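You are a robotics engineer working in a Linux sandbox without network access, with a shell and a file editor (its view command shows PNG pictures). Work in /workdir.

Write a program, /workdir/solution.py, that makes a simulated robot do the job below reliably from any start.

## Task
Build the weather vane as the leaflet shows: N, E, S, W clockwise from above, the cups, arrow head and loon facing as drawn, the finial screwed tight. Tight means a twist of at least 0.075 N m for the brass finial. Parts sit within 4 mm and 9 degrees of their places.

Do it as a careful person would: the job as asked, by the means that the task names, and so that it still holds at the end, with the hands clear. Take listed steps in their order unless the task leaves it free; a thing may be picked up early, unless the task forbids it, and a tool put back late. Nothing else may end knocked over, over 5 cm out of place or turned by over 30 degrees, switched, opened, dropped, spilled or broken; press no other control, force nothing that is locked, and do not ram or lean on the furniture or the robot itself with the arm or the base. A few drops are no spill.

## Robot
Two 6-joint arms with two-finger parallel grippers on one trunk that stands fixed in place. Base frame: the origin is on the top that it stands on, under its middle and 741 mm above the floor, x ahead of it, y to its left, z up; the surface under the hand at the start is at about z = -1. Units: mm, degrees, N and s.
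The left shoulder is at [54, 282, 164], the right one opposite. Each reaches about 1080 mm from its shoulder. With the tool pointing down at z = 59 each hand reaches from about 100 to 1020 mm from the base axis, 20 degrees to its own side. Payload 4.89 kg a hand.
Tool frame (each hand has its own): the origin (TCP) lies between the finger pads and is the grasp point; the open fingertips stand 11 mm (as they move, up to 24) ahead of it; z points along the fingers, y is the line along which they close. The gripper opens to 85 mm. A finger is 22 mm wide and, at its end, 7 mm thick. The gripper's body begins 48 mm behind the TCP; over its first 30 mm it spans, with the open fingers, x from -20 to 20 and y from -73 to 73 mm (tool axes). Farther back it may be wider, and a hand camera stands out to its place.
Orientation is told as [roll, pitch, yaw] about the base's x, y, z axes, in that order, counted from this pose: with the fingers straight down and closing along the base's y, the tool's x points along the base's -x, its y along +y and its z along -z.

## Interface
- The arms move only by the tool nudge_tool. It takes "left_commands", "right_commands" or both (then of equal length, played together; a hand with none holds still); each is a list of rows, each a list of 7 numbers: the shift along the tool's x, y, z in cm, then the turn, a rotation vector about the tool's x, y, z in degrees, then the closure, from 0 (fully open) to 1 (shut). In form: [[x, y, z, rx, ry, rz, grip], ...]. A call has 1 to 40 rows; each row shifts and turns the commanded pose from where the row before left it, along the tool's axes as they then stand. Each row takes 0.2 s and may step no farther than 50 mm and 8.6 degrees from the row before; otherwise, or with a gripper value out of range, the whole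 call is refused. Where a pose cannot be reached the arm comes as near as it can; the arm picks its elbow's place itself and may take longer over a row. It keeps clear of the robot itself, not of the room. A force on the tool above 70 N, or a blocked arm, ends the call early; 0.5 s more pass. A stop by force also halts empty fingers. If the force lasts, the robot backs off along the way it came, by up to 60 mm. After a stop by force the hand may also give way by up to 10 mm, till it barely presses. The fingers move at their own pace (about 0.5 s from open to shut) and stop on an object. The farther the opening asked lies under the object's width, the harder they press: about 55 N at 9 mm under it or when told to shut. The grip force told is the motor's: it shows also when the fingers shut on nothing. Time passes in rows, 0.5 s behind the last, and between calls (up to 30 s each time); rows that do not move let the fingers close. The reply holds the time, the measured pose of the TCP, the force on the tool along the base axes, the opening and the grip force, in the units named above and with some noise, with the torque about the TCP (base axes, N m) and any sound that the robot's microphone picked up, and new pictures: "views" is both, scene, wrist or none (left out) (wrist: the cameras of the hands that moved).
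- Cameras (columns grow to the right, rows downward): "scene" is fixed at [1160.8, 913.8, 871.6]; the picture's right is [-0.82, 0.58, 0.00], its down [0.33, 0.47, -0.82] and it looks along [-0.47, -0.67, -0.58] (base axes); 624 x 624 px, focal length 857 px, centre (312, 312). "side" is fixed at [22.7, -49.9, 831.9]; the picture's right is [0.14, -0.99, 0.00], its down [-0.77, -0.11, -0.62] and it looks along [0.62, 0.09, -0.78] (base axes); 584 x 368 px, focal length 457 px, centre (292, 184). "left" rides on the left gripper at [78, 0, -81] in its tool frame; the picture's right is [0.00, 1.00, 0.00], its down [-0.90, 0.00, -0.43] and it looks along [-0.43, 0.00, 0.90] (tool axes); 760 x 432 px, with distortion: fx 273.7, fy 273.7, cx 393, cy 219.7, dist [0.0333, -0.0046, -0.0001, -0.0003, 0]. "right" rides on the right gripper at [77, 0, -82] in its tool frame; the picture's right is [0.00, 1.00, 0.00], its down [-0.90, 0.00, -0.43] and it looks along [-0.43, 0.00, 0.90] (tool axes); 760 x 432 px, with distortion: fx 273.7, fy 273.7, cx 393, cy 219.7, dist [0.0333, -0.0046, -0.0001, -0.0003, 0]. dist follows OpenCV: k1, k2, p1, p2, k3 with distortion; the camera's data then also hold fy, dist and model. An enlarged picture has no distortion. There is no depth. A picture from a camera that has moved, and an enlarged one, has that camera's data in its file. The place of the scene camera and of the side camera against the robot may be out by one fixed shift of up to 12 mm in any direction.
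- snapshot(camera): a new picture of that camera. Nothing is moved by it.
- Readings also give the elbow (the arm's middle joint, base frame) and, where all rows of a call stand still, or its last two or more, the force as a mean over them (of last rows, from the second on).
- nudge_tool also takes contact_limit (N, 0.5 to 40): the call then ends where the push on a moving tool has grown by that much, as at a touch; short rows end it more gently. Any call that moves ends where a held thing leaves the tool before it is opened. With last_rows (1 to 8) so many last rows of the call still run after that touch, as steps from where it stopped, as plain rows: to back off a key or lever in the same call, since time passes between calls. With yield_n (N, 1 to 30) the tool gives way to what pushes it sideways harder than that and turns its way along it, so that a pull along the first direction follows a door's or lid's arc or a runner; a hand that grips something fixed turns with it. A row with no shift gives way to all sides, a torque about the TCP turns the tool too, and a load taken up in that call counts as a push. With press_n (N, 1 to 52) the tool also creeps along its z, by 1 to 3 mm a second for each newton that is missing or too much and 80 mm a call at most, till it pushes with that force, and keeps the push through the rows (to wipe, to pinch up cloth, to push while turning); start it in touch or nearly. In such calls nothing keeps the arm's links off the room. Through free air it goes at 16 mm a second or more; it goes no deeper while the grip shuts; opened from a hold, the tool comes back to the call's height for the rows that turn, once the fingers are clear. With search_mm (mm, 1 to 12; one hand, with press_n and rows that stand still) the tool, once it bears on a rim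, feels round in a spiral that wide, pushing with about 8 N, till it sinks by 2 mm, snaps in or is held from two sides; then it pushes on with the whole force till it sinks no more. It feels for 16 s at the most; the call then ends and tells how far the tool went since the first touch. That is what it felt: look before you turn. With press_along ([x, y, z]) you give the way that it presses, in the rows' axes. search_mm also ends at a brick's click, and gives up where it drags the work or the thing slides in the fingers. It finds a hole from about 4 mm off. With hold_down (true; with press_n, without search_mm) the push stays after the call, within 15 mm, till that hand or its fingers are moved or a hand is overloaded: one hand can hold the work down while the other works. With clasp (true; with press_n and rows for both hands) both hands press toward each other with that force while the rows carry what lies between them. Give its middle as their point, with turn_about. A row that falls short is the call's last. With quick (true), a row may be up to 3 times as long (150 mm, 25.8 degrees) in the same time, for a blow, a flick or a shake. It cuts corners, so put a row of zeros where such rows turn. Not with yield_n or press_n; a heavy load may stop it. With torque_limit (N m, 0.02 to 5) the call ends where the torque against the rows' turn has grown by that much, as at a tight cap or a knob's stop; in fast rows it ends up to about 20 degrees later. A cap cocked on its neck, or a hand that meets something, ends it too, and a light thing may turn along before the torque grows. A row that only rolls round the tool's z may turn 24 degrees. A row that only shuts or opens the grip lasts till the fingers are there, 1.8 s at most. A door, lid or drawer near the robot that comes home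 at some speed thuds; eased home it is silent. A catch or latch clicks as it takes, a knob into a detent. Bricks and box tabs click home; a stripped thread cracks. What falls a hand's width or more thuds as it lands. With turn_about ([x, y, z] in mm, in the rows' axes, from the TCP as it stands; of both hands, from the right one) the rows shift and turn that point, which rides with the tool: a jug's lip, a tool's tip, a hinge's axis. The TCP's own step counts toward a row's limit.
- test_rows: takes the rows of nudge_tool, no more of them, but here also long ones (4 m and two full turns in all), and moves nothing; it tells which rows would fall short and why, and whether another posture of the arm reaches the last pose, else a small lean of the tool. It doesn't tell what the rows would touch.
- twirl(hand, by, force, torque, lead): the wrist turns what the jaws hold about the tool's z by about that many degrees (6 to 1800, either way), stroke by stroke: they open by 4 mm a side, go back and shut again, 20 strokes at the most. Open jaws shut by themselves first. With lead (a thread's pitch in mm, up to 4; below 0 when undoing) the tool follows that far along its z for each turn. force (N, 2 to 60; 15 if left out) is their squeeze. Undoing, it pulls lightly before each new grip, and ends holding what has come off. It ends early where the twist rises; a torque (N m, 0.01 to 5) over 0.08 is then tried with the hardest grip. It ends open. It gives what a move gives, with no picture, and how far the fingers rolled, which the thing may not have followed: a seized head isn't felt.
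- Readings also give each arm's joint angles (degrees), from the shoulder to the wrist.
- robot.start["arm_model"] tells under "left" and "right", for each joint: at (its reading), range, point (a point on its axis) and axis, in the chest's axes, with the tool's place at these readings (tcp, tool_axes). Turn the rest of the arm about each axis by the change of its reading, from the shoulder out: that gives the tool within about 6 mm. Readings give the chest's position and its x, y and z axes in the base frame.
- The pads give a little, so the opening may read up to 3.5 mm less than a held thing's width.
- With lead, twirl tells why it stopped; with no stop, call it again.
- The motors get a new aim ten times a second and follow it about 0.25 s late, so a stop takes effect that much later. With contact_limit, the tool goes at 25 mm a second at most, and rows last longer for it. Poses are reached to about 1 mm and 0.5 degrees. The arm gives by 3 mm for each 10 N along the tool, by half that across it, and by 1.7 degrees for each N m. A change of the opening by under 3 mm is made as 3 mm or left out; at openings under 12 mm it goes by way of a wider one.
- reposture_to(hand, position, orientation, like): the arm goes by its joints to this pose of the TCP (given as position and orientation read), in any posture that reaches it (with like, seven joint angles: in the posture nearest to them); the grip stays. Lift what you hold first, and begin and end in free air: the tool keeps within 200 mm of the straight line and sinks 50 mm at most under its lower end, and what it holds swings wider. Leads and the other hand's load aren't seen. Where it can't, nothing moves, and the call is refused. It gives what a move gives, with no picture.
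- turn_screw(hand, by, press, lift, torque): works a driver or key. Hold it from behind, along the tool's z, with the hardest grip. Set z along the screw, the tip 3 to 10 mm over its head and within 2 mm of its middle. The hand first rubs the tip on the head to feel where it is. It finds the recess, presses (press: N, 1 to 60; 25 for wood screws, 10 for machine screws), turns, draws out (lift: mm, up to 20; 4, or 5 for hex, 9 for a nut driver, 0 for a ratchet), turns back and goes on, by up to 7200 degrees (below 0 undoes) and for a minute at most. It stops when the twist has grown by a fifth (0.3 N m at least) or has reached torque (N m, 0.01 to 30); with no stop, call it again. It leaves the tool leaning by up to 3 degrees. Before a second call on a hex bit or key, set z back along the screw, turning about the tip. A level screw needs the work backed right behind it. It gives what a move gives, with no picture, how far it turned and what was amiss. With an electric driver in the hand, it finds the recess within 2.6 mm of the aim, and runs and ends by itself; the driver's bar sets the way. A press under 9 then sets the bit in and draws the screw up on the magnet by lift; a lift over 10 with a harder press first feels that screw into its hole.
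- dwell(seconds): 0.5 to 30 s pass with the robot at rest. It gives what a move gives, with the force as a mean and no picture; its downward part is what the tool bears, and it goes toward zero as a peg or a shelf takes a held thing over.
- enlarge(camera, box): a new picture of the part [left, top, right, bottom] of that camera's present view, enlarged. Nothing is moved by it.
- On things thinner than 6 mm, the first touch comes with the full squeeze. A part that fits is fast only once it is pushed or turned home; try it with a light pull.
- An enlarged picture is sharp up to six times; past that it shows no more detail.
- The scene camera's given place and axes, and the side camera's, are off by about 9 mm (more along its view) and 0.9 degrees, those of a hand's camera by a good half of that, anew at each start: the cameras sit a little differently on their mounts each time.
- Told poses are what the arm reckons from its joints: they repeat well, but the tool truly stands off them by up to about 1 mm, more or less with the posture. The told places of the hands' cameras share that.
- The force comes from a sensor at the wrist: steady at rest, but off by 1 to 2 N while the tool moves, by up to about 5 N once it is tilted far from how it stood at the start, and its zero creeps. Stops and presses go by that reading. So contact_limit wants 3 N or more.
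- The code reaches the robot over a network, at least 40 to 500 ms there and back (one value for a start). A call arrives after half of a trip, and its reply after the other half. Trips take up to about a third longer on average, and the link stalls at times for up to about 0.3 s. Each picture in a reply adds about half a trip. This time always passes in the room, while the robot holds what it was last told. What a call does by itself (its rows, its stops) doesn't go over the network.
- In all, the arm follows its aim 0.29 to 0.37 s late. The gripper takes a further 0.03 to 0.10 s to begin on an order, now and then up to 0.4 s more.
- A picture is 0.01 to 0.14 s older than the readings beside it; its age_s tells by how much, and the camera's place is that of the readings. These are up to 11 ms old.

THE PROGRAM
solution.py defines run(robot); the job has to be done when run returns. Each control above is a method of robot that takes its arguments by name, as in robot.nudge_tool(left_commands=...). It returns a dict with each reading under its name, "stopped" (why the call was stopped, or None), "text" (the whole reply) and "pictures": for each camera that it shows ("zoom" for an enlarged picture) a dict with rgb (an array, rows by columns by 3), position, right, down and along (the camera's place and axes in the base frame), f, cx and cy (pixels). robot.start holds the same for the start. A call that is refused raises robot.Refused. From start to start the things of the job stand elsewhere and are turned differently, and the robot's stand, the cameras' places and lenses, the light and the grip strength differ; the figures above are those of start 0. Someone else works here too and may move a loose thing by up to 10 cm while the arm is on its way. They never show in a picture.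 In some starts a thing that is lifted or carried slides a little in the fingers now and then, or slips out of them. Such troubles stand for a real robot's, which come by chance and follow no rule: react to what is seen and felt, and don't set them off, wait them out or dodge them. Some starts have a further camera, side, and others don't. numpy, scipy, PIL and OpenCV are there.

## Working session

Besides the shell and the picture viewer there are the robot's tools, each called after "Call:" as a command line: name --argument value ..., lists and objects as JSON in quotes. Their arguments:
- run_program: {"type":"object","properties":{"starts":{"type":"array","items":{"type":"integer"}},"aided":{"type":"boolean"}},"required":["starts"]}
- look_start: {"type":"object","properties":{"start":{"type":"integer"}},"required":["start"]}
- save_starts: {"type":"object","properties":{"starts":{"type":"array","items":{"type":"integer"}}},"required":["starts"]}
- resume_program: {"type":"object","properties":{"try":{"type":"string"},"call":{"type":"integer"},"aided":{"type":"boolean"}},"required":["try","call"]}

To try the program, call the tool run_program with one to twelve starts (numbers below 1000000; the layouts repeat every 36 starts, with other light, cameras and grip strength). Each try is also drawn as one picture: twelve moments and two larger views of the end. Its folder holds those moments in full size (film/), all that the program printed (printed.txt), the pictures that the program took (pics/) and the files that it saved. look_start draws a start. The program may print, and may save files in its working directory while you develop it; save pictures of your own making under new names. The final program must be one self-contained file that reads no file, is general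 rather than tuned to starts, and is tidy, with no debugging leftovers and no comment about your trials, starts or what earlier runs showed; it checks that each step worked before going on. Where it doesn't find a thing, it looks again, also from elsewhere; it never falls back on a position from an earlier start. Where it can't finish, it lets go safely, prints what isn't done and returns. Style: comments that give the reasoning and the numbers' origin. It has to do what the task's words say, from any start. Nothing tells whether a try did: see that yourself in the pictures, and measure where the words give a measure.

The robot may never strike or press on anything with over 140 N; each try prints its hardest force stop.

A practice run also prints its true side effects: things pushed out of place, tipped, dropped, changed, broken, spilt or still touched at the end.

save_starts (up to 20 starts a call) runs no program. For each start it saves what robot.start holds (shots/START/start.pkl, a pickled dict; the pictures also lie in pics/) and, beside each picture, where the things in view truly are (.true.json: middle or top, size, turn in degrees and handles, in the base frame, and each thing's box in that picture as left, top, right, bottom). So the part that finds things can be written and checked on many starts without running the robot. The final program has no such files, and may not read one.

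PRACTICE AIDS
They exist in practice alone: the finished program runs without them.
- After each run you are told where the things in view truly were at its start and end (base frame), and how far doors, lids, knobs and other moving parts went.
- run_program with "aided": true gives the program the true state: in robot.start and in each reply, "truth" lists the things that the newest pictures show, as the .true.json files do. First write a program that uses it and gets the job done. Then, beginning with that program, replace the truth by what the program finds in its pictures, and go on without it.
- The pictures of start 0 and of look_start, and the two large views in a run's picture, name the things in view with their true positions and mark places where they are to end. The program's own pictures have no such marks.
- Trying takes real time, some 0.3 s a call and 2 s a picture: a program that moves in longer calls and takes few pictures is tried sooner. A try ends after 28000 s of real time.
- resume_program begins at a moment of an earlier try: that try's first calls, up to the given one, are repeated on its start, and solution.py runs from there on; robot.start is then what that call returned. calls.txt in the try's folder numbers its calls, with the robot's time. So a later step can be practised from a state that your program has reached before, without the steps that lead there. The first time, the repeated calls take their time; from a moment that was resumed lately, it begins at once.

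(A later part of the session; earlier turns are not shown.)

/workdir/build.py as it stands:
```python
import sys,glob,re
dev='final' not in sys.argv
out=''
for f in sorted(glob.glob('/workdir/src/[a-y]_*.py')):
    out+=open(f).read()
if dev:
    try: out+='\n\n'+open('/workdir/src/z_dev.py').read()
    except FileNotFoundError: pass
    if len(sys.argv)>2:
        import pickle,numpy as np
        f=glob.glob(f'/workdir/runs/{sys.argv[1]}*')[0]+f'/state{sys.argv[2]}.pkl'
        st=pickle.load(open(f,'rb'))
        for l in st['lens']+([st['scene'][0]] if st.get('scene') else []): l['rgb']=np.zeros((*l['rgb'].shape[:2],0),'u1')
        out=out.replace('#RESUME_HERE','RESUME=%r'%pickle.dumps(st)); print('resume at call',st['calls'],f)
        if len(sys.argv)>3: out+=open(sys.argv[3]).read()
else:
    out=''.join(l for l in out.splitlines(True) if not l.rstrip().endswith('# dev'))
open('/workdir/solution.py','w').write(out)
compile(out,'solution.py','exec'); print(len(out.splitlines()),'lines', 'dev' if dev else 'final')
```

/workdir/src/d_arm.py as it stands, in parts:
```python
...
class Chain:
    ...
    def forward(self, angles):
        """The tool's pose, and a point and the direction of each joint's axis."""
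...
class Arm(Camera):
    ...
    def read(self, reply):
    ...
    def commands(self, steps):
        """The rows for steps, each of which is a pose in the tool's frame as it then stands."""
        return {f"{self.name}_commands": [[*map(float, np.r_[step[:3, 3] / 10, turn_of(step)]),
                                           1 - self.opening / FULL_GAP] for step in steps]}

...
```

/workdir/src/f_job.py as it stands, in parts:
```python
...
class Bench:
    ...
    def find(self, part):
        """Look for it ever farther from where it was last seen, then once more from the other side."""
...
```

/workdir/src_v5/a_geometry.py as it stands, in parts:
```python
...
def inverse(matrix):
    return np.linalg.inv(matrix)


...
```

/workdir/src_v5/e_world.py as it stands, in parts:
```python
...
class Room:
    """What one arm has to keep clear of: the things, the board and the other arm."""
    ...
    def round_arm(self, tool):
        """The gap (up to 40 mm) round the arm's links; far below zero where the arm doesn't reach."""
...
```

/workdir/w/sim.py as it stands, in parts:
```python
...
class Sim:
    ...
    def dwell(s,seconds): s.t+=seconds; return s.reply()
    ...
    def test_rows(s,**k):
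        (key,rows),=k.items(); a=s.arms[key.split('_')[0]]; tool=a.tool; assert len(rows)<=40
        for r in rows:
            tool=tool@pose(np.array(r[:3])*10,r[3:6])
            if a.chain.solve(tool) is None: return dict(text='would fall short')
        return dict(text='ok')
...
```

```bash
cd /workdir; cat > w/x9.py <<'E'

def resumed(job):
    arm=job.right; robot=job.robot; arm.read(robot.dwell(seconds=.5)); rng=np.random.default_rng(0)
    room=Room(arm,job.left,[],-1000); out=open('probe.txt','w')
    def ask(a):
        a=np.array(a,float); goal=arm.chain.forward(a)[0]; up=a.copy(); up[2]-=15; up[1]=min(up[1],-5); up[3]-=15; up[4]=min(up[4],110)
        path=[arm.tool]+[arm.chain.forward(x)[0] for x in (*np.linspace(arm.angles,up,16)[1:],*np.linspace(up,a,6)[1:])]
        t=robot.test_rows(**arm.commands([inverse(p)@q for p,q in zip(path,path[1:])]))['text']
        arm.chain.allowed=arm.chain.range
        print(np.round(a,1).tolist(),'z %.0f gap %.0f'%(goal[2,3],room.round_arm(goal)),t[t.find('row'):][:130] if 'short' in t else 'ok',file=out)
    ask([-7.63,-7.66,157.37,144.32,129.57,-81.28]); ask([-7.64,-5.12,157.96,147.46,129.57,-81.29]); ask([-3.87,1.3,157.18,148.4,133.96,-75.37])
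    for e in (157,158,158.6,159.2,160,162):
        for s,w,k in ((-36,0,90),(-20,-25,90),(-8,-20,130),(-40,15,70),(0,-50,90)): ask([-40,s,e,e+s+w,k,53])
    out.close()
E
python3 build.py 027_start218 06 w/x9.py
```

```text
resume at call 290 /workdir/runs/027_start218/state06.pkl
2197 lines dev
```

Call:
resume_program --try "027_start218" --call 1

```text
start 218: the program ran to its end; ended at 11 s after 34 calls; force stops 0; side effects: none; picture: runs/030_start218/film.png
truly, at the start (base frame, mm): weather vane foot middle [445.0, -131.0, 120.0], turned 76.0 degrees; copper rain skirt middle [517.0, -442.0, 16.0], turned 76.0 degrees; large copper ball middle [539.0, -356.0, 25.0], turned 76.0 degrees; compass cross middle [359.0, -311.0, 13.0], turned 121.0 degrees; mast sleeve middle [451.0, -405.0, 31.0], turned 76.0 degrees; cup rotor middle [456.0, 79.0, 17.0], turned 76.0 degrees; small copper ball middle [559.0, 42.0, 19.0], turned 76.0 degrees; brass thrust ring middle [581.0, 128.0, 18.0], turned 76.0 degrees; vane bar middle [597.0, -169.0, 17.0], turned 76.0 degrees; north letter middle [352.0, -496.0, 34.0], turned 76.0 degrees; east letter middle [504.0, -534.0, 34.0], turned 76.0 degrees; south letter middle [428.0, -515.0, 34.0], turned 76.0 degrees; west letter middle [276.0, -477.0, 34.0], turned 76.0 degrees; wind cup middle [465.0, 258.0, 34.0], turned 76.0 degrees; wind cup middle [536.0, 240.0, 34.0], turned 76.0 degrees; wind cup middle [607.0, 222.0, 34.0], turned 76.0 degrees
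truly, at the end (base frame, mm): weather vane foot middle [445.0, -131.0, 120.0], turned 76.0 degrees; copper rain skirt middle [517.0, -442.0, 16.0], turned 76.0 degrees; large copper ball middle [539.0, -356.0, 25.0], turned 76.0 degrees; compass cross middle [359.0, -311.0, 13.0], turned 121.0 degrees; mast sleeve middle [451.0, -405.0, 31.0], turned 76.0 degrees; cup rotor middle [456.0, 79.0, 17.0], turned 76.0 degrees; small copper ball middle [559.0, 42.0, 19.0], turned 76.0 degrees; brass thrust ring middle [581.0, 128.0, 18.0], turned 76.0 degrees; vane bar middle [597.0, -169.0, 17.0], turned 76.0 degrees; north letter middle [352.0, -496.0, 34.0], turned 76.0 degrees; east letter middle [504.0, -534.0, 34.0], turned 76.0 degrees; south letter middle [428.0, -515.0, 34.0], turned 76.0 degrees; west letter middle [276.0, -477.0, 34.0], turned 76.0 degrees; wind cup middle [465.0, 258.0, 34.0], turned 76.0 degrees; wind cup middle [536.0, 240.0, 34.0], turned 76.0 degrees; wind cup middle [607.0, 222.0, 34.0], turned 76.0 degrees
```

```bash
cd /workdir; cat runs/030_start218/probe.txt | cut -c1-200
```

```text
[-7.6, -7.7, 157.4, 144.3, 129.6, -81.3] z 52 gap 31 ok
[-7.6, -5.1, 158.0, 147.5, 129.6, -81.3] z 43 gap 32 ok
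[-3.9, 1.3, 157.2, 148.4, 134.0, -75.4] z 35 gap 1 ok
[-40.0, -36.0, 157.0, 121.0, 90.0, 53.0] z 64 gap 40 ok
[-40.0, -20.0, 157.0, 112.0, 90.0, 53.0] z 15 gap -13 ok
[-40.0, -8.0, 157.0, 129.0, 130.0, 53.0] z 40 gap 24 ok
[-40.0, -40.0, 157.0, 132.0, 70.0, 53.0] z 118 gap 40 ok
[-40.0, 0.0, 157.0, 107.0, 90.0, 53.0] z -4 gap -47 row 20 (row 20: the arm would meet the robot's body; short by 21.0 mm and 1.0 degrees; no clear posture reaches the last pose from
[-40.0, -36.0, 158.0, 122.0, 90.0, 53.0] z 58 gap 33 ok
[-40.0, -20.0, 158.0, 113.0, 90.0, 53.0] z 10 gap -18 ok
[-40.0, -8.0, 158.0, 130.0, 130.0, 53.0] z 37 gap 24 ok
[-40.0, -40.0, 158.0, 133.0, 70.0, 53.0] z 112 gap 40 ok
[-40.0, 0.0, 158.0, 108.0, 90.0, 53.0] z -7 gap -50 row 19, 20 (row 19: the arm would meet the robot's body; short by 4.0 mm and 0.0 degrees; no clear posture reaches the last pose f
[-40.0, -36.0, 158.6, 122.6, 90.0, 53.0] z 55 gap 29 ok
[-40.0, -20.0, 158.6, 113.6, 90.0, 53.0] z 8 gap -22 ok
[-40.0, -8.0, 158.6, 130.6, 130.0, 53.0] z 35 gap 24 ok
[-40.0, -40.0, 158.6, 133.6, 70.0, 53.0] z 108 gap 40 ok
[-40.0, 0.0, 158.6, 108.6, 90.0, 53.0] z -8 gap -53 row 19, 20 (row 19: the arm would meet the robot's body; short by 9.0 mm and 0.0 degrees; no clear posture reaches the last pose f
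[-40.0, -36.0, 159.2, 123.2, 90.0, 53.0] z 51 gap 25 ok
[-40.0, -20.0, 159.2, 114.2, 90.0, 53.0] z 5 gap -25 ok
[-40.0, -8.0, 159.2, 131.2, 130.0, 53.0] z 33 gap 17 ok
[-40.0, -40.0, 159.2, 134.2, 70.0, 53.0] z 104 gap 40 row 20 (row 20: the arm would meet the robot's body; short by 4.0 mm and 0.0 degrees; no clear posture reaches the last pose from 
[-40.0, 0.0, 159.2, 109.2, 90.0, 53.0] z -10 gap -55 row 19, 20 (row 19: the arm would meet the robot's body; short by 13.0 mm and 1.0 degrees; no clear posture reaches the last pose 
[-40.0, -36.0, 160.0, 124.0, 90.0, 53.0] z 47 gap 20 row 20 (row 20: the arm would meet the robot's body; short by 8.0 mm and 0.0 degrees; no clear posture reaches the last pose from 
[-40.0, -20.0, 160.0, 115.0, 90.0, 53.0] z 1 gap -29 row 20 (row 20: the arm would meet the robot's body; short by 5.0 mm and 0.0 degrees; no clear posture reaches the last pose from 
[-40.0, -8.0, 160.0, 132.0, 130.0, 53.0] z 30 gap 8 row 20 (row 20: the arm would meet the robot's body; short by 5.0 mm and 1.0 degrees; no clear posture reaches the last pose from 
[-40.0, -40.0, 160.0, 135.0, 70.0, 53.0] z 100 gap 40 row 20 (row 20: the arm would meet the robot's body; short by 9.0 mm and 0.0 degrees; no clear posture reaches the last pose from 
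[-40.0, 0.0, 160.0, 110.0, 90.0, 53.0] z -12 gap -59 row 19, 20 (row 19: the arm would meet the robot's body; short by 18.0 mm and 1.0 degrees; no clear posture reaches the last pose 
[-40.0, -36.0, 162.0, 126.0, 90.0, 53.0] z 35 gap 5 row 20 (row 20: the arm would meet the robot's body; short by 22.0 mm and 0.0 degrees; no clear posture reaches the last pose from
[-40.0, -20.0, 162.0, 117.0, 90.0, 53.0] z -7 gap -41 row 20 (row 20: the arm would meet the robot's body; short by 18.0 mm and 0.0 degrees; no clear posture reaches the last pose from
[-40.0, -8.0, 162.0, 134.0, 130.0, 53.0] z 24 gap -8 row 20 (row 20: the arm would meet the robot's body; short by 19.0 mm and 4.0 degrees; no clear posture reaches the last pose from
[-40.0, -40.0, 162.0, 137.0, 70.0, 53.0] z 88 gap 24 row 20 (row 20: the arm would meet the robot's body; short by 21.0 mm and 0.0 degrees; no clear posture reaches the last pose from
[-40.0, 0.0, 162.0, 112.0, 90.0, 53.0] z -16 gap -68 row 18, 19, 20 (row 18: the arm would meet the robot's body; short by 9.0 mm and 0.0 degrees; no clear posture reaches the last po
```

```bash
cd /workdir && ls && wc -l src/*.py && cat build.py
```

```text
build.py
pics
runs
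shots
solution.py
src
src_v1
src_v2
src_v3
src_v4
src_v5
start0
w
   176 src/a_geometry.py
   236 src/b_parts.py
   284 src/c_vision.py
   242 src/d_arm.py
   197 src/e_world.py
   475 src/f_job.py
   495 src/g_build.py
    76 src/z_dev.py
  2181 total
import sys,glob,re
dev='final' not in sys.argv
out=''
for f in sorted(glob.glob('/workdir/src/[a-y]_*.py')):
    out+=open(f).read()
if dev:
    try: out+='\n\n'+open('/workdir/src/z_dev.py').read()
    except FileNotFoundError: pass
    if len(sys.argv)>2:
        import pickle,numpy as np
        f=glob.glob(f'/workdir/runs/{sys.argv[1]}*')[0]+f'/state{sys.argv[2]}.pkl'
        st=pickle.load(open(f,'rb'))
        for l in st['lens']+([st['scene'][0]] if st.get('scene') else []): l['rgb']=np.zeros((*l['rgb'].shape[:2],0),'u1')
        out=out.replace('#RESUME_HERE','RESUME=%r'%pickle.dumps(st)); print('resume at call',st['calls'],f)
        if len(sys.argv)>3: out+=open(sys.argv[3]).read()
else:
    out=''.join(l for l in out.splitlines(True) if not l.rstrip().endswith('# dev'))
open('/workdir/solution.py','w').write(out)
compile(out,'solution.py','exec'); print(len(out.splitlines()),'lines', 'dev' if dev else 'final')
```

```bash
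cd /workdir && cat src/a_geometry.py src/b_parts.py
```

```text
from dataclasses import dataclass
from functools import cached_property, lru_cache, reduce
from itertools import chain, islice, product, takewhile

import cv2
import numpy as np
from scipy.spatial import ConvexHull, cKDTree
from scipy.spatial.distance import cdist
from scipy.spatial.transform import Rotation

UP = np.array([0.0, 0.0, 1.0])


# ------------------------------------------------------------------------------------------------
# Poses: 4 x 4 matrices, in mm and degrees
# ------------------------------------------------------------------------------------------------

def pose(position=(0, 0, 0), turn=(0, 0, 0)):
    """A pose from a position and a rotation vector."""
    matrix = np.eye(4)
    matrix[:3, :3] = cv2.Rodrigues(np.radians(np.asarray(turn, float)))[0]
    matrix[:3, 3] = position
    return matrix


def spin(yaw):
    return pose(turn=(0, 0, yaw))


def shifted(matrix, by):
    """The same pose, moved along the base's axes."""
    return pose(by) @ matrix


def inverse(matrix):
    return np.linalg.inv(matrix)


def carry(matrix, points):
    return np.asarray(points, float) @ matrix[:3, :3].T + matrix[:3, 3]


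def turn_of(matrix):
    return Rotation.from_matrix(matrix[:3, :3]).as_rotvec(degrees=True)


def yaw_of(matrix):
    return np.degrees(np.arctan2(matrix[1, 0], matrix[0, 0]))


def angle_between(a, b):
    return np.degrees(np.arctan2(np.linalg.norm(np.cross(a, b)), np.dot(a, b)))


def unit(vector):
    return vector / np.linalg.norm(vector)


def wrap(angle, period=360.0):
    return (angle + period / 2) % period - period / 2


# ------------------------------------------------------------------------------------------------
# Shapes: unions of convex solids, each given by its corner points
# ------------------------------------------------------------------------------------------------

def box(x, y, z):
    """Each extent is a (from, to) pair, or a width about zero."""
    x, y, z = [(-e / 2, e / 2) if np.isscalar(e) else e for e in (x, y, z)]
    return np.array([(a, b, c) for a in x for b in y for c in z], float)


def circle(radius, z, sides=36):
    angle = np.arange(sides) * 2 * np.pi / sides
    return np.column_stack([radius * np.cos(angle), radius * np.sin(angle), np.full(sides, z)])


def square(side, z):
    return np.array([(a * side / 2, b * side / 2, z) for a, b in ((1, 1), (-1, 1), (-1, -1), (1, -1))])


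def turned(*profile, sides=36):
    """A solid of revolution about z, from (radius, height) pairs."""
    return np.vstack([circle(radius, z, sides) for radius, z in profile])


def plate(outline, thickness):
    """An upright plate from its (x, z) outline."""
    return np.array([(x, y, z) for x, z in outline for y in (-thickness / 2, thickness / 2)], float)


class Shape:
    """Convex solids, with sample points on every edge that a picture may show.

    `rims` are the outlines of holes, as (points, normal of the face that they lie on).
    """

    def __init__(self, solids, rims=(), scale=1.0, step=1.5):
        self.solids = [np.asarray(solid) * scale for solid in solids]
        self.planes, edges = [], []
        for solid in self.solids:
            hull = ConvexHull(solid)
            self.planes.append(np.unique(hull.equations.round(5), axis=0))
            for face, (corners, others) in enumerate(zip(hull.simplices, hull.neighbors)):
                for k, other in enumerate(others):
                    n1, n2 = hull.equations[face, :3], hull.equations[other, :3]
                    if other > face and n1 @ n2 < 0.9999:
                        edges.append((*solid[np.delete(corners, k)], n1, n2, 0))
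        for points, normal in rims:
            points = np.asarray(points) * scale
            edges += [(a, b, normal, normal, 1) for a, b in zip(points, np.roll(points, 1, 0))]
        a, b, n1, n2, rim = (np.array(column, float) for column in zip(*edges))
        length = np.linalg.norm(b - a, axis=1)
        count = np.maximum(1, np.round(length / step)).astype(int)
        edge = np.repeat(np.arange(len(a)), count)
        along = (np.concatenate([np.arange(n) for n in count]) + 0.5) / count[edge]
        points = a[edge] + along[:, None] * (b - a)[edge]
        n1, n2, rim = n1[edge], n2[edge], rim[edge] > 0
        # Where solids overlap, an edge is real only if one or three of the four quarters round it
        # are filled; with two it lies in a flat face, with four it is buried.
        sharp = ((n1 * n2).sum(1) < 0.93) & ~rim
        out, across = n1 + n2, n1 - n2
        out /= np.linalg.norm(out, axis=1, keepdims=True)
        across /= np.linalg.norm(across, axis=1, keepdims=True) + 1e-9
        filled = sum(self.depth(points + 0.1 * way) > 0 for way in (out, -out, across, -across))
        keep = ~sharp | (filled % 2 == 1)
        self.points, self.n1, self.n2 = points[keep], n1[keep], n2[keep]
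        self.tangents = ((b - a) / length[:, None])[edge][keep]
        self.lengths = (length / count)[edge][keep]
        self.sharp = (sharp | rim)[keep]
        self.corners = np.vstack(self.solids)
        self.middle = (self.corners.min(0) + self.corners.max(0)) / 2
        self.radius = np.linalg.norm(self.corners - self.middle, axis=1).max()

    @cached_property
    def skin(self):
        """Points all over the solids' faces, one for each 2 mm cube."""
        points = [self.points]
        for solid in self.solids:
            for triangle in solid[ConvexHull(solid).simplices]:
                n = int(np.ptp(triangle, axis=0).max() / 4) + 1
                shares = [(i, j, n - i - j) for i in range(n + 1) for j in range(n + 1 - i)]
                points.append(np.array(shares) @ triangle / n)
        points = np.vstack(points)
        return points[np.unique((points / 2).round(), axis=0, return_index=True)[1]]

    def lying(self, side):
        """Its pose on the level 0 with this direction pointing down, and its middle over the origin."""
        axis = np.cross(UP, side) + (0, 1e-9, 0)
        axes = pose(turn=unit(axis) * angle_between(side, -UP))
        return shifted(axes, -np.r_[carry(axes, self.middle)[:2], carry(axes, self.corners)[:, 2].min()])

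    def stable_sides(self):
        """The directions of the hull's faces on which it is likely to rest: those that bring its weight low."""
        planes, weight = ConvexHull(self.corners).equations, self.skin.mean(0)
        heights = -(planes[:, :3] @ weight + planes[:, 3])
        plumb = weight + planes[:, :3] * heights[:, None]
        is_inside = (plumb @ planes[:, :3].T + planes[:, 3]).max(1) < 0.05
        return [planes[k, :3] for k in heights.argsort() if is_inside[k] and heights[k] < 2 * heights.min()]

    def depth(self, points):
        """How far inside the shape each point lies; outside, minus a lower bound of its distance."""
        return -np.min([(points @ p[:, :3].T + p[:, 3]).max(1) for p in self.planes], axis=0)

    def hides(self, points, eye):
        """Which of the points the shape hides from the eye (all in the shape's frame)."""
        hidden = np.zeros(len(points), bool)
        for planes in self.planes:
            at_point = points @ planes[:, :3].T + planes[:, 3] + 0.08
            at_eye = planes[:, :3] @ eye + planes[:, 3] + 0.08
            with np.errstate(divide="ignore", invalid="ignore"):
                cut = at_point / (at_point - at_eye)
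            enter = np.where(at_point > at_eye, cut, 0).max(1)
            leave = np.where(at_point < at_eye, cut, 1).min(1)
            hidden |= enter < leave
        return hidden


# ------------------------------------------------------------------------------------------------
# The kit, as measured in enlarged pictures. All of it is larger or smaller by one factor, which
# the foot gives. A part's origin is where it bears on the part below.
# ------------------------------------------------------------------------------------------------

X_AXIS, Y_AXIS = np.eye(3)[:2]
MAST_TOP = 233.0
BOARD = 5.0  # the board's thickness
SOCKET = 14.0  # height of the arms' sockets and of the wooden holders
PEG = 12.5  # length of the square pegs that go into them
CARD, LEAN = 301.7, pose(turn=(-30, 0, 0))  # the leaflet's height and slant


@dataclass
class Design:
    name: str
    solids: list
    rims: list
    fold: int  # in how many turns about z it looks the same; 0 for a round part
    pinches: list  # where the pads may hold it, the best first: (centre, closing direction, width)
    stand: tuple = None  # what it is laid out on, as (solid, height)
    length: float = 0.0  # of a part whose two ends are alike


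def foot_solids():
    bolt = carry(spin(30), turned((4.8, 7.4), (4.8, 12), sides=6))
    return [np.vstack([square(126, 0), box(130, 130, (2, 7.4))]),
            turned((40.2, 7.4), (30, 14)), turned((30, 14), (27, 22)),
            turned((9.9, 22), (9.9, 75), (6.6, 79.5)),
            np.vstack([box(13.8, 13.8, (79.5, 88)), square(10.4, 94)]),
            turned((4.5, 94), (4.5, 222.5), (4.1, 224), (4.1, 231), (3, MAST_TOP), sides=18),
            *(bolt + corner for corner in square(100, 0))]


def rim_solids():
    """The outer 15 mm of the board, about the foot as it is laid out."""
    return [*(box(882, y, (-BOARD, 0)) for y in ((-209, -194), (116, 131))),
            *(box(x, (-209, 131), (-BOARD, 0)) for x in ((-441, -426), (426, 441)))]


def leaflet_solids():
    """A card that leans back by 30 degrees from its lower edge, and the flap that it stands on."""
    return [carry(LEAN, box(421.6, (0, 2), (0, CARD))), box(421.6, (2, 145), (0, 2))]


def tube(name, radius, height):
    solid = turned((radius, 0), (radius, height - 0.6), (radius - 0.6, height))
    holds = np.arange(height - min(height / 2, 11), 0, -14)
    return Design(name, [solid], [(circle(5, height), UP), (circle(5, 0), -UP)], 0,
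                  [((0, 0, z), Y_AXIS, 2 * radius) for z in holds], length=height)


def ball(name, radius, height, bore):
    angle = np.linspace(-1, 1, 13) * np.arcsin(height / 2 / radius)
    solid = turned(*zip(radius * np.cos(angle), height / 2 + radius * np.sin(angle)))
    return Design(name, [solid], [(circle(bore, height), UP), (circle(bore, 0), -UP)], 0,
                  [((0, 0, height / 2), Y_AXIS, 2 * radius)], length=height)


def spider(name, count, length, hub, bore, pinches):
    """A hub with arms that end in sockets."""
    solids, rims = [hub], [(bore, UP)]
    for arm in (spin(360 * k / count) for k in range(count)):
        solids += [carry(arm, box((length - 9, length + 9), 18, (0, SOCKET))),
                   carry(arm, box((10, length - 9), 7.8, (0, 8)))]
        rims.append((carry(arm, square(12.4, SOCKET) + (length, 0, 0)), UP))
    return Design(name, solids, rims, count, pinches)


def pegged(name, solids, fold, pinches, rims=()):
    """An ornament on a collar and a square peg. Lying flat, it can be taken by these too."""
    peg = np.vstack([box(10, 10, (1 - PEG, 0)), square(8, -PEG)])
    pinches = [*pinches, *(((0, y, z), X_AXIS, 16) for y, z in ((5.5, 2), (-5.5, 2), (6.5, 3), (-6.5, 3))),
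               ((0, 0, -8), X_AXIS, 10)]
    return Design(name, [peg, box(16, 16, (0, 4)), *solids], list(rims), fold, pinches,
                  (box(18.8, 18.8, (0, SOCKET + 0.2)), SOCKET + 0.2))


def letter(name, *lines):
    """Strokes of 5.2 x 6 mm with eight-sided ends, on a bar."""
    end = carry(spin(22.5), circle(2.8, 0, 8))[:, :2]
    strokes = [plate(np.vstack([end + a, end + b]), 6) for line in lines for a, b in zip(line, line[1:])]
    return pegged(name, [box(30, 6, (4, 7)), box(16, 6, (7, 9.2)), *strokes], 2 if name == "W" else 1,
                  [((0, 0, 24), Y_AXIS, 6), ((0, 0, 5.5), X_AXIS, 30)])


def cup():
    angle = np.radians(np.arange(0, 90, 12))
    mouth = pose((0, 4, 23), (90, 0, 0))  # the dome points along -y
    return pegged("cup", [carry(mouth, turned(*zip(17 * np.cos(angle), 17 * np.sin(angle)))),
                          box(12, 4, (4, 8))],
                  1, [((0, -4.5, 21), Y_AXIS, 17), ((0, 2, 23), X_AXIS, 34)],
                  [(carry(mouth, circle(15.4, 0)), Y_AXIS)])


def designs():
    hub = turned((12, 0), (12, 21.4), (11.4, 22))
    ring = tube("ring", 11, 8)
    ring.stand = turned((8, 0), (8, 8)), 8.0
    low, mid, top = 11.6, 24.6, 37.6
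    loon = [[(-57.7, 16.9), (-39.7, 4), (29.9, 4), (38.8, 11.9), (33.3, 22.8), (5, 30.4), (-24.7, 28.8)],
            [(20.9, 24.8), (34.5, 22), (33.2, 42.7), (20.3, 43.3)],
            [(33.2, 42.7), (20.3, 43.3), (18.2, 46.7), (21, 54.5), (29.7, 57.5), (60.7, 47.7)]]
    return [
        Design("skirt", [turned((28, 0), (28, 1.8), (15, 9)), turned((15, 9), (15, 20))],
               [(circle(10.4, 20), UP), (circle(10.4, 0), -UP)], 0,
               [((0, 0, 16), Y_AXIS, 30), ((0, 0, 1), Y_AXIS, 56)]),
        ball("large ball", 24, 38, 10.4),
        # The arms stand on the hub's flats, so the pads take it by two corners.
        spider("cross", 4, 80, box(32, 32, (0, 14)), square(14.3, 14),
               [((0, 0, 8), unit(X_AXIS + Y_AXIS), 45.2)]),
        letter("N", [(-11, low), (-11, top), (11, low), (11, top)]),
        letter("E", [(10, low), (-10, low), (-10, top), (10, top)], [(-10, mid), (5.7, mid)]),
        letter("S", [(10, top), (-6, top), (-10, top - 6.4), (-6, mid + 0.5), (6, mid - 0.5),
                     (10, low + 6.4), (6, low), (-10, low)]),
        letter("W", [(-14.3, top), (-7.7, low), (0, 31), (7.7, low), (14.3, top)]),
        tube("sleeve", 11, 50),
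        spider("rotor", 3, 60, hub, circle(5, 22), [((0, 0, 16), Y_AXIS, 24), ((0, 0, 16), X_AXIS, 24)]),
        cup(), cup(), cup(),
        ball("small ball", 16, 25.8, 5),
        ring,
        spider("bar", 2, 90, hub, circle(5, 22), [((0, 0, 12), Y_AXIS, 24), ((0, 0, 17), X_AXIS, 24)]),
        pegged("loon", [plate(outline, 5) for outline in loon], 1, [((0, 0, 18), Y_AXIS, 5)]),
        pegged("arrow", [plate([(-14, 4), (-14, 33.6), (40, 19)], 6), box(12, 5.6, (4, 12))], 1,
               [((0, 0, 19), Y_AXIS, 6), ((13, 0, 19), X_AXIS, 54)]),
        Design("finial", [turned((12.2, 0), (12.2, 11.2)), turned((11, 11.2), (5, 15.3)),
                          turned((5, 15.3), (7, 21.2), (1.2, 35))], [], 0,
               [((0, 0, 5.6), Y_AXIS, 24.4)]),
    ]


def steps():
    """The leaflet's steps in their order: (part, the part that carries it, its place on that).

    The foot's x is east and its y north. A ring of arms is turned as drawn, and so is what stands
    on it: the letters read outwards, the cups' domes lead clockwise, loon and arrow face one way.
    """
    def on_mast(name, z, yaw=0):
        return name, "foot", pose((0, 0, z)) @ spin(yaw)

    def on_arm(name, carrier, length, bearing, yaw=0):
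        return name, carrier, spin(bearing) @ pose((length, 0, SOCKET)) @ spin(yaw)

    return [on_mast("skirt", 22), on_mast("large ball", 42), on_mast("cross", 80),
            *(on_arm(name, "cross", 80, bearing) for name, bearing in zip("NESW", (90, 0, -90, 180))),
            on_mast("sleeve", 94), on_mast("rotor", 144, -90),
            *(on_arm("cup", "rotor", 60, bearing) for bearing in (0, 120, -120)),
            on_mast("small ball", 166), on_mast("ring", 192), on_mast("bar", 200),
            on_arm("loon", "bar", 90, 180, 180), on_arm("arrow", "bar", 90, 0),
            on_mast("finial", 224)]


class Thing:
    """Something on the table: its shape, and its place as last seen (None while that is unknown)."""

    def __init__(self, name, shape, place=None, fold=1, carrier=None):
        self.name, self.shape, self.place, self.fold, self.carrier = name, shape, place, fold, carrier

    @property
    def middle(self):
        return carry(self.place, self.shape.middle)

    @property
    def corners(self):
        return carry(self.place, self.shape.corners)


def is_upright(place):
    return angle_between(place[:3, 2], UP) < 35


class Part(Thing):
    def __init__(self, design, scale, carrier, seat):
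        super().__init__(design.name, Shape(design.solids, design.rims, scale), None, design.fold, carrier)
        self.seat = shifted(seat, (scale - 1) * seat[:3, 3])
        # How far it slides down the mast, or into its socket
        self.depth = scale * (MAST_TOP - seat[2, 3] if carrier.name == "foot" else PEG)
        self.thread = self.depth * (design.name == "finial")  # of which it goes so much only by turning
        self.pinches = [(np.multiply(centre, scale), way, width * scale) for centre, way, width in design.pinches]
        self.flips = [np.eye(4)] + [pose((0, 0, design.length * scale), (0, 180, 0))] * (design.length > 0)
        self.stand, self.laid_out = None, np.eye(4)
        if design.stand:
            solid, height = design.stand
            self.stand, self.laid_out = Thing("stand", Shape([solid], scale=scale)), pose((0, 0, height * scale))
        self.rests = self.lying([-UP, *self.shape.stable_sides()])
        self.last_seen = None
        self.seated = self.was_sought = False

    @property
    def target(self):
        return self.carrier.place @ self.seat

    def lying(self, sides):
        """Its poses on the table with these sides down, leaving out those within 15 degrees of another."""
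        kept = []
        for side in sides:
            if not kept or (np.array(self.lookalikes(np.eye(4)))[:, :3, :3] @ side @ np.transpose(kept)).max() < 0.966:
                kept.append(side)
        return [self.shape.lying(side) for side in kept]

    def layings(self):
        """The poses in which it may be let go on the table: an ornament flat, any other part upright.

        That may lean, about the line between the pads, as long as it is sure to fall back on its base.
        """
        if self.stand and self.fold:
            return self.rests[1:]
        base, weight = self.shape.corners[self.shape.corners[:, 2] < 0.1], self.shape.skin.mean(0)
        poses = [self.shape.lying(carry(pose(turn=lean * self.pinches[0][1]), -UP))
                 for lean in (0, 25, -25, 45, -45, 60, -60, 70, -70)]
        return [lie for lie in poses if ((carry(lie, base) - carry(lie, weight))[:, :2] @ lie[:2, 2]).max() > -1e-3]

    def is_over_target(self, place):
        x, y, z = (place - self.target)[:3, 3]
        return is_upright(place) and np.hypot(x, y) < 6 and z > -6

    def is_home(self, place):
        """Whether it sits straight and is down; the finial has its thread still to go."""
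        return (self.is_over_target(place) and angle_between(place[:3, 2], self.target[:3, 2]) < 7
                and (place - self.target)[2, 3] < 3 + self.thread)

    def footing(self, place):
        """The stand that hides its lower end where it is laid out, as a list of (shape, pose)."""
        return [(self.stand.shape, place @ inverse(self.laid_out))] if self.stand and is_upright(place) else []

    def stands_at(self, place):
        self.place, self.last_seen, self.was_sought = place, place, False
        if self.footing(place) and self.stand.place is None:
            self.stand.place = place @ inverse(self.laid_out)

    def lookalikes(self, place):
        """The poses, turned about its own z, that are the same as this one to look at."""
        count = self.fold or 24
        return [place @ spin(360 * k / count) for k in range(count)]
```

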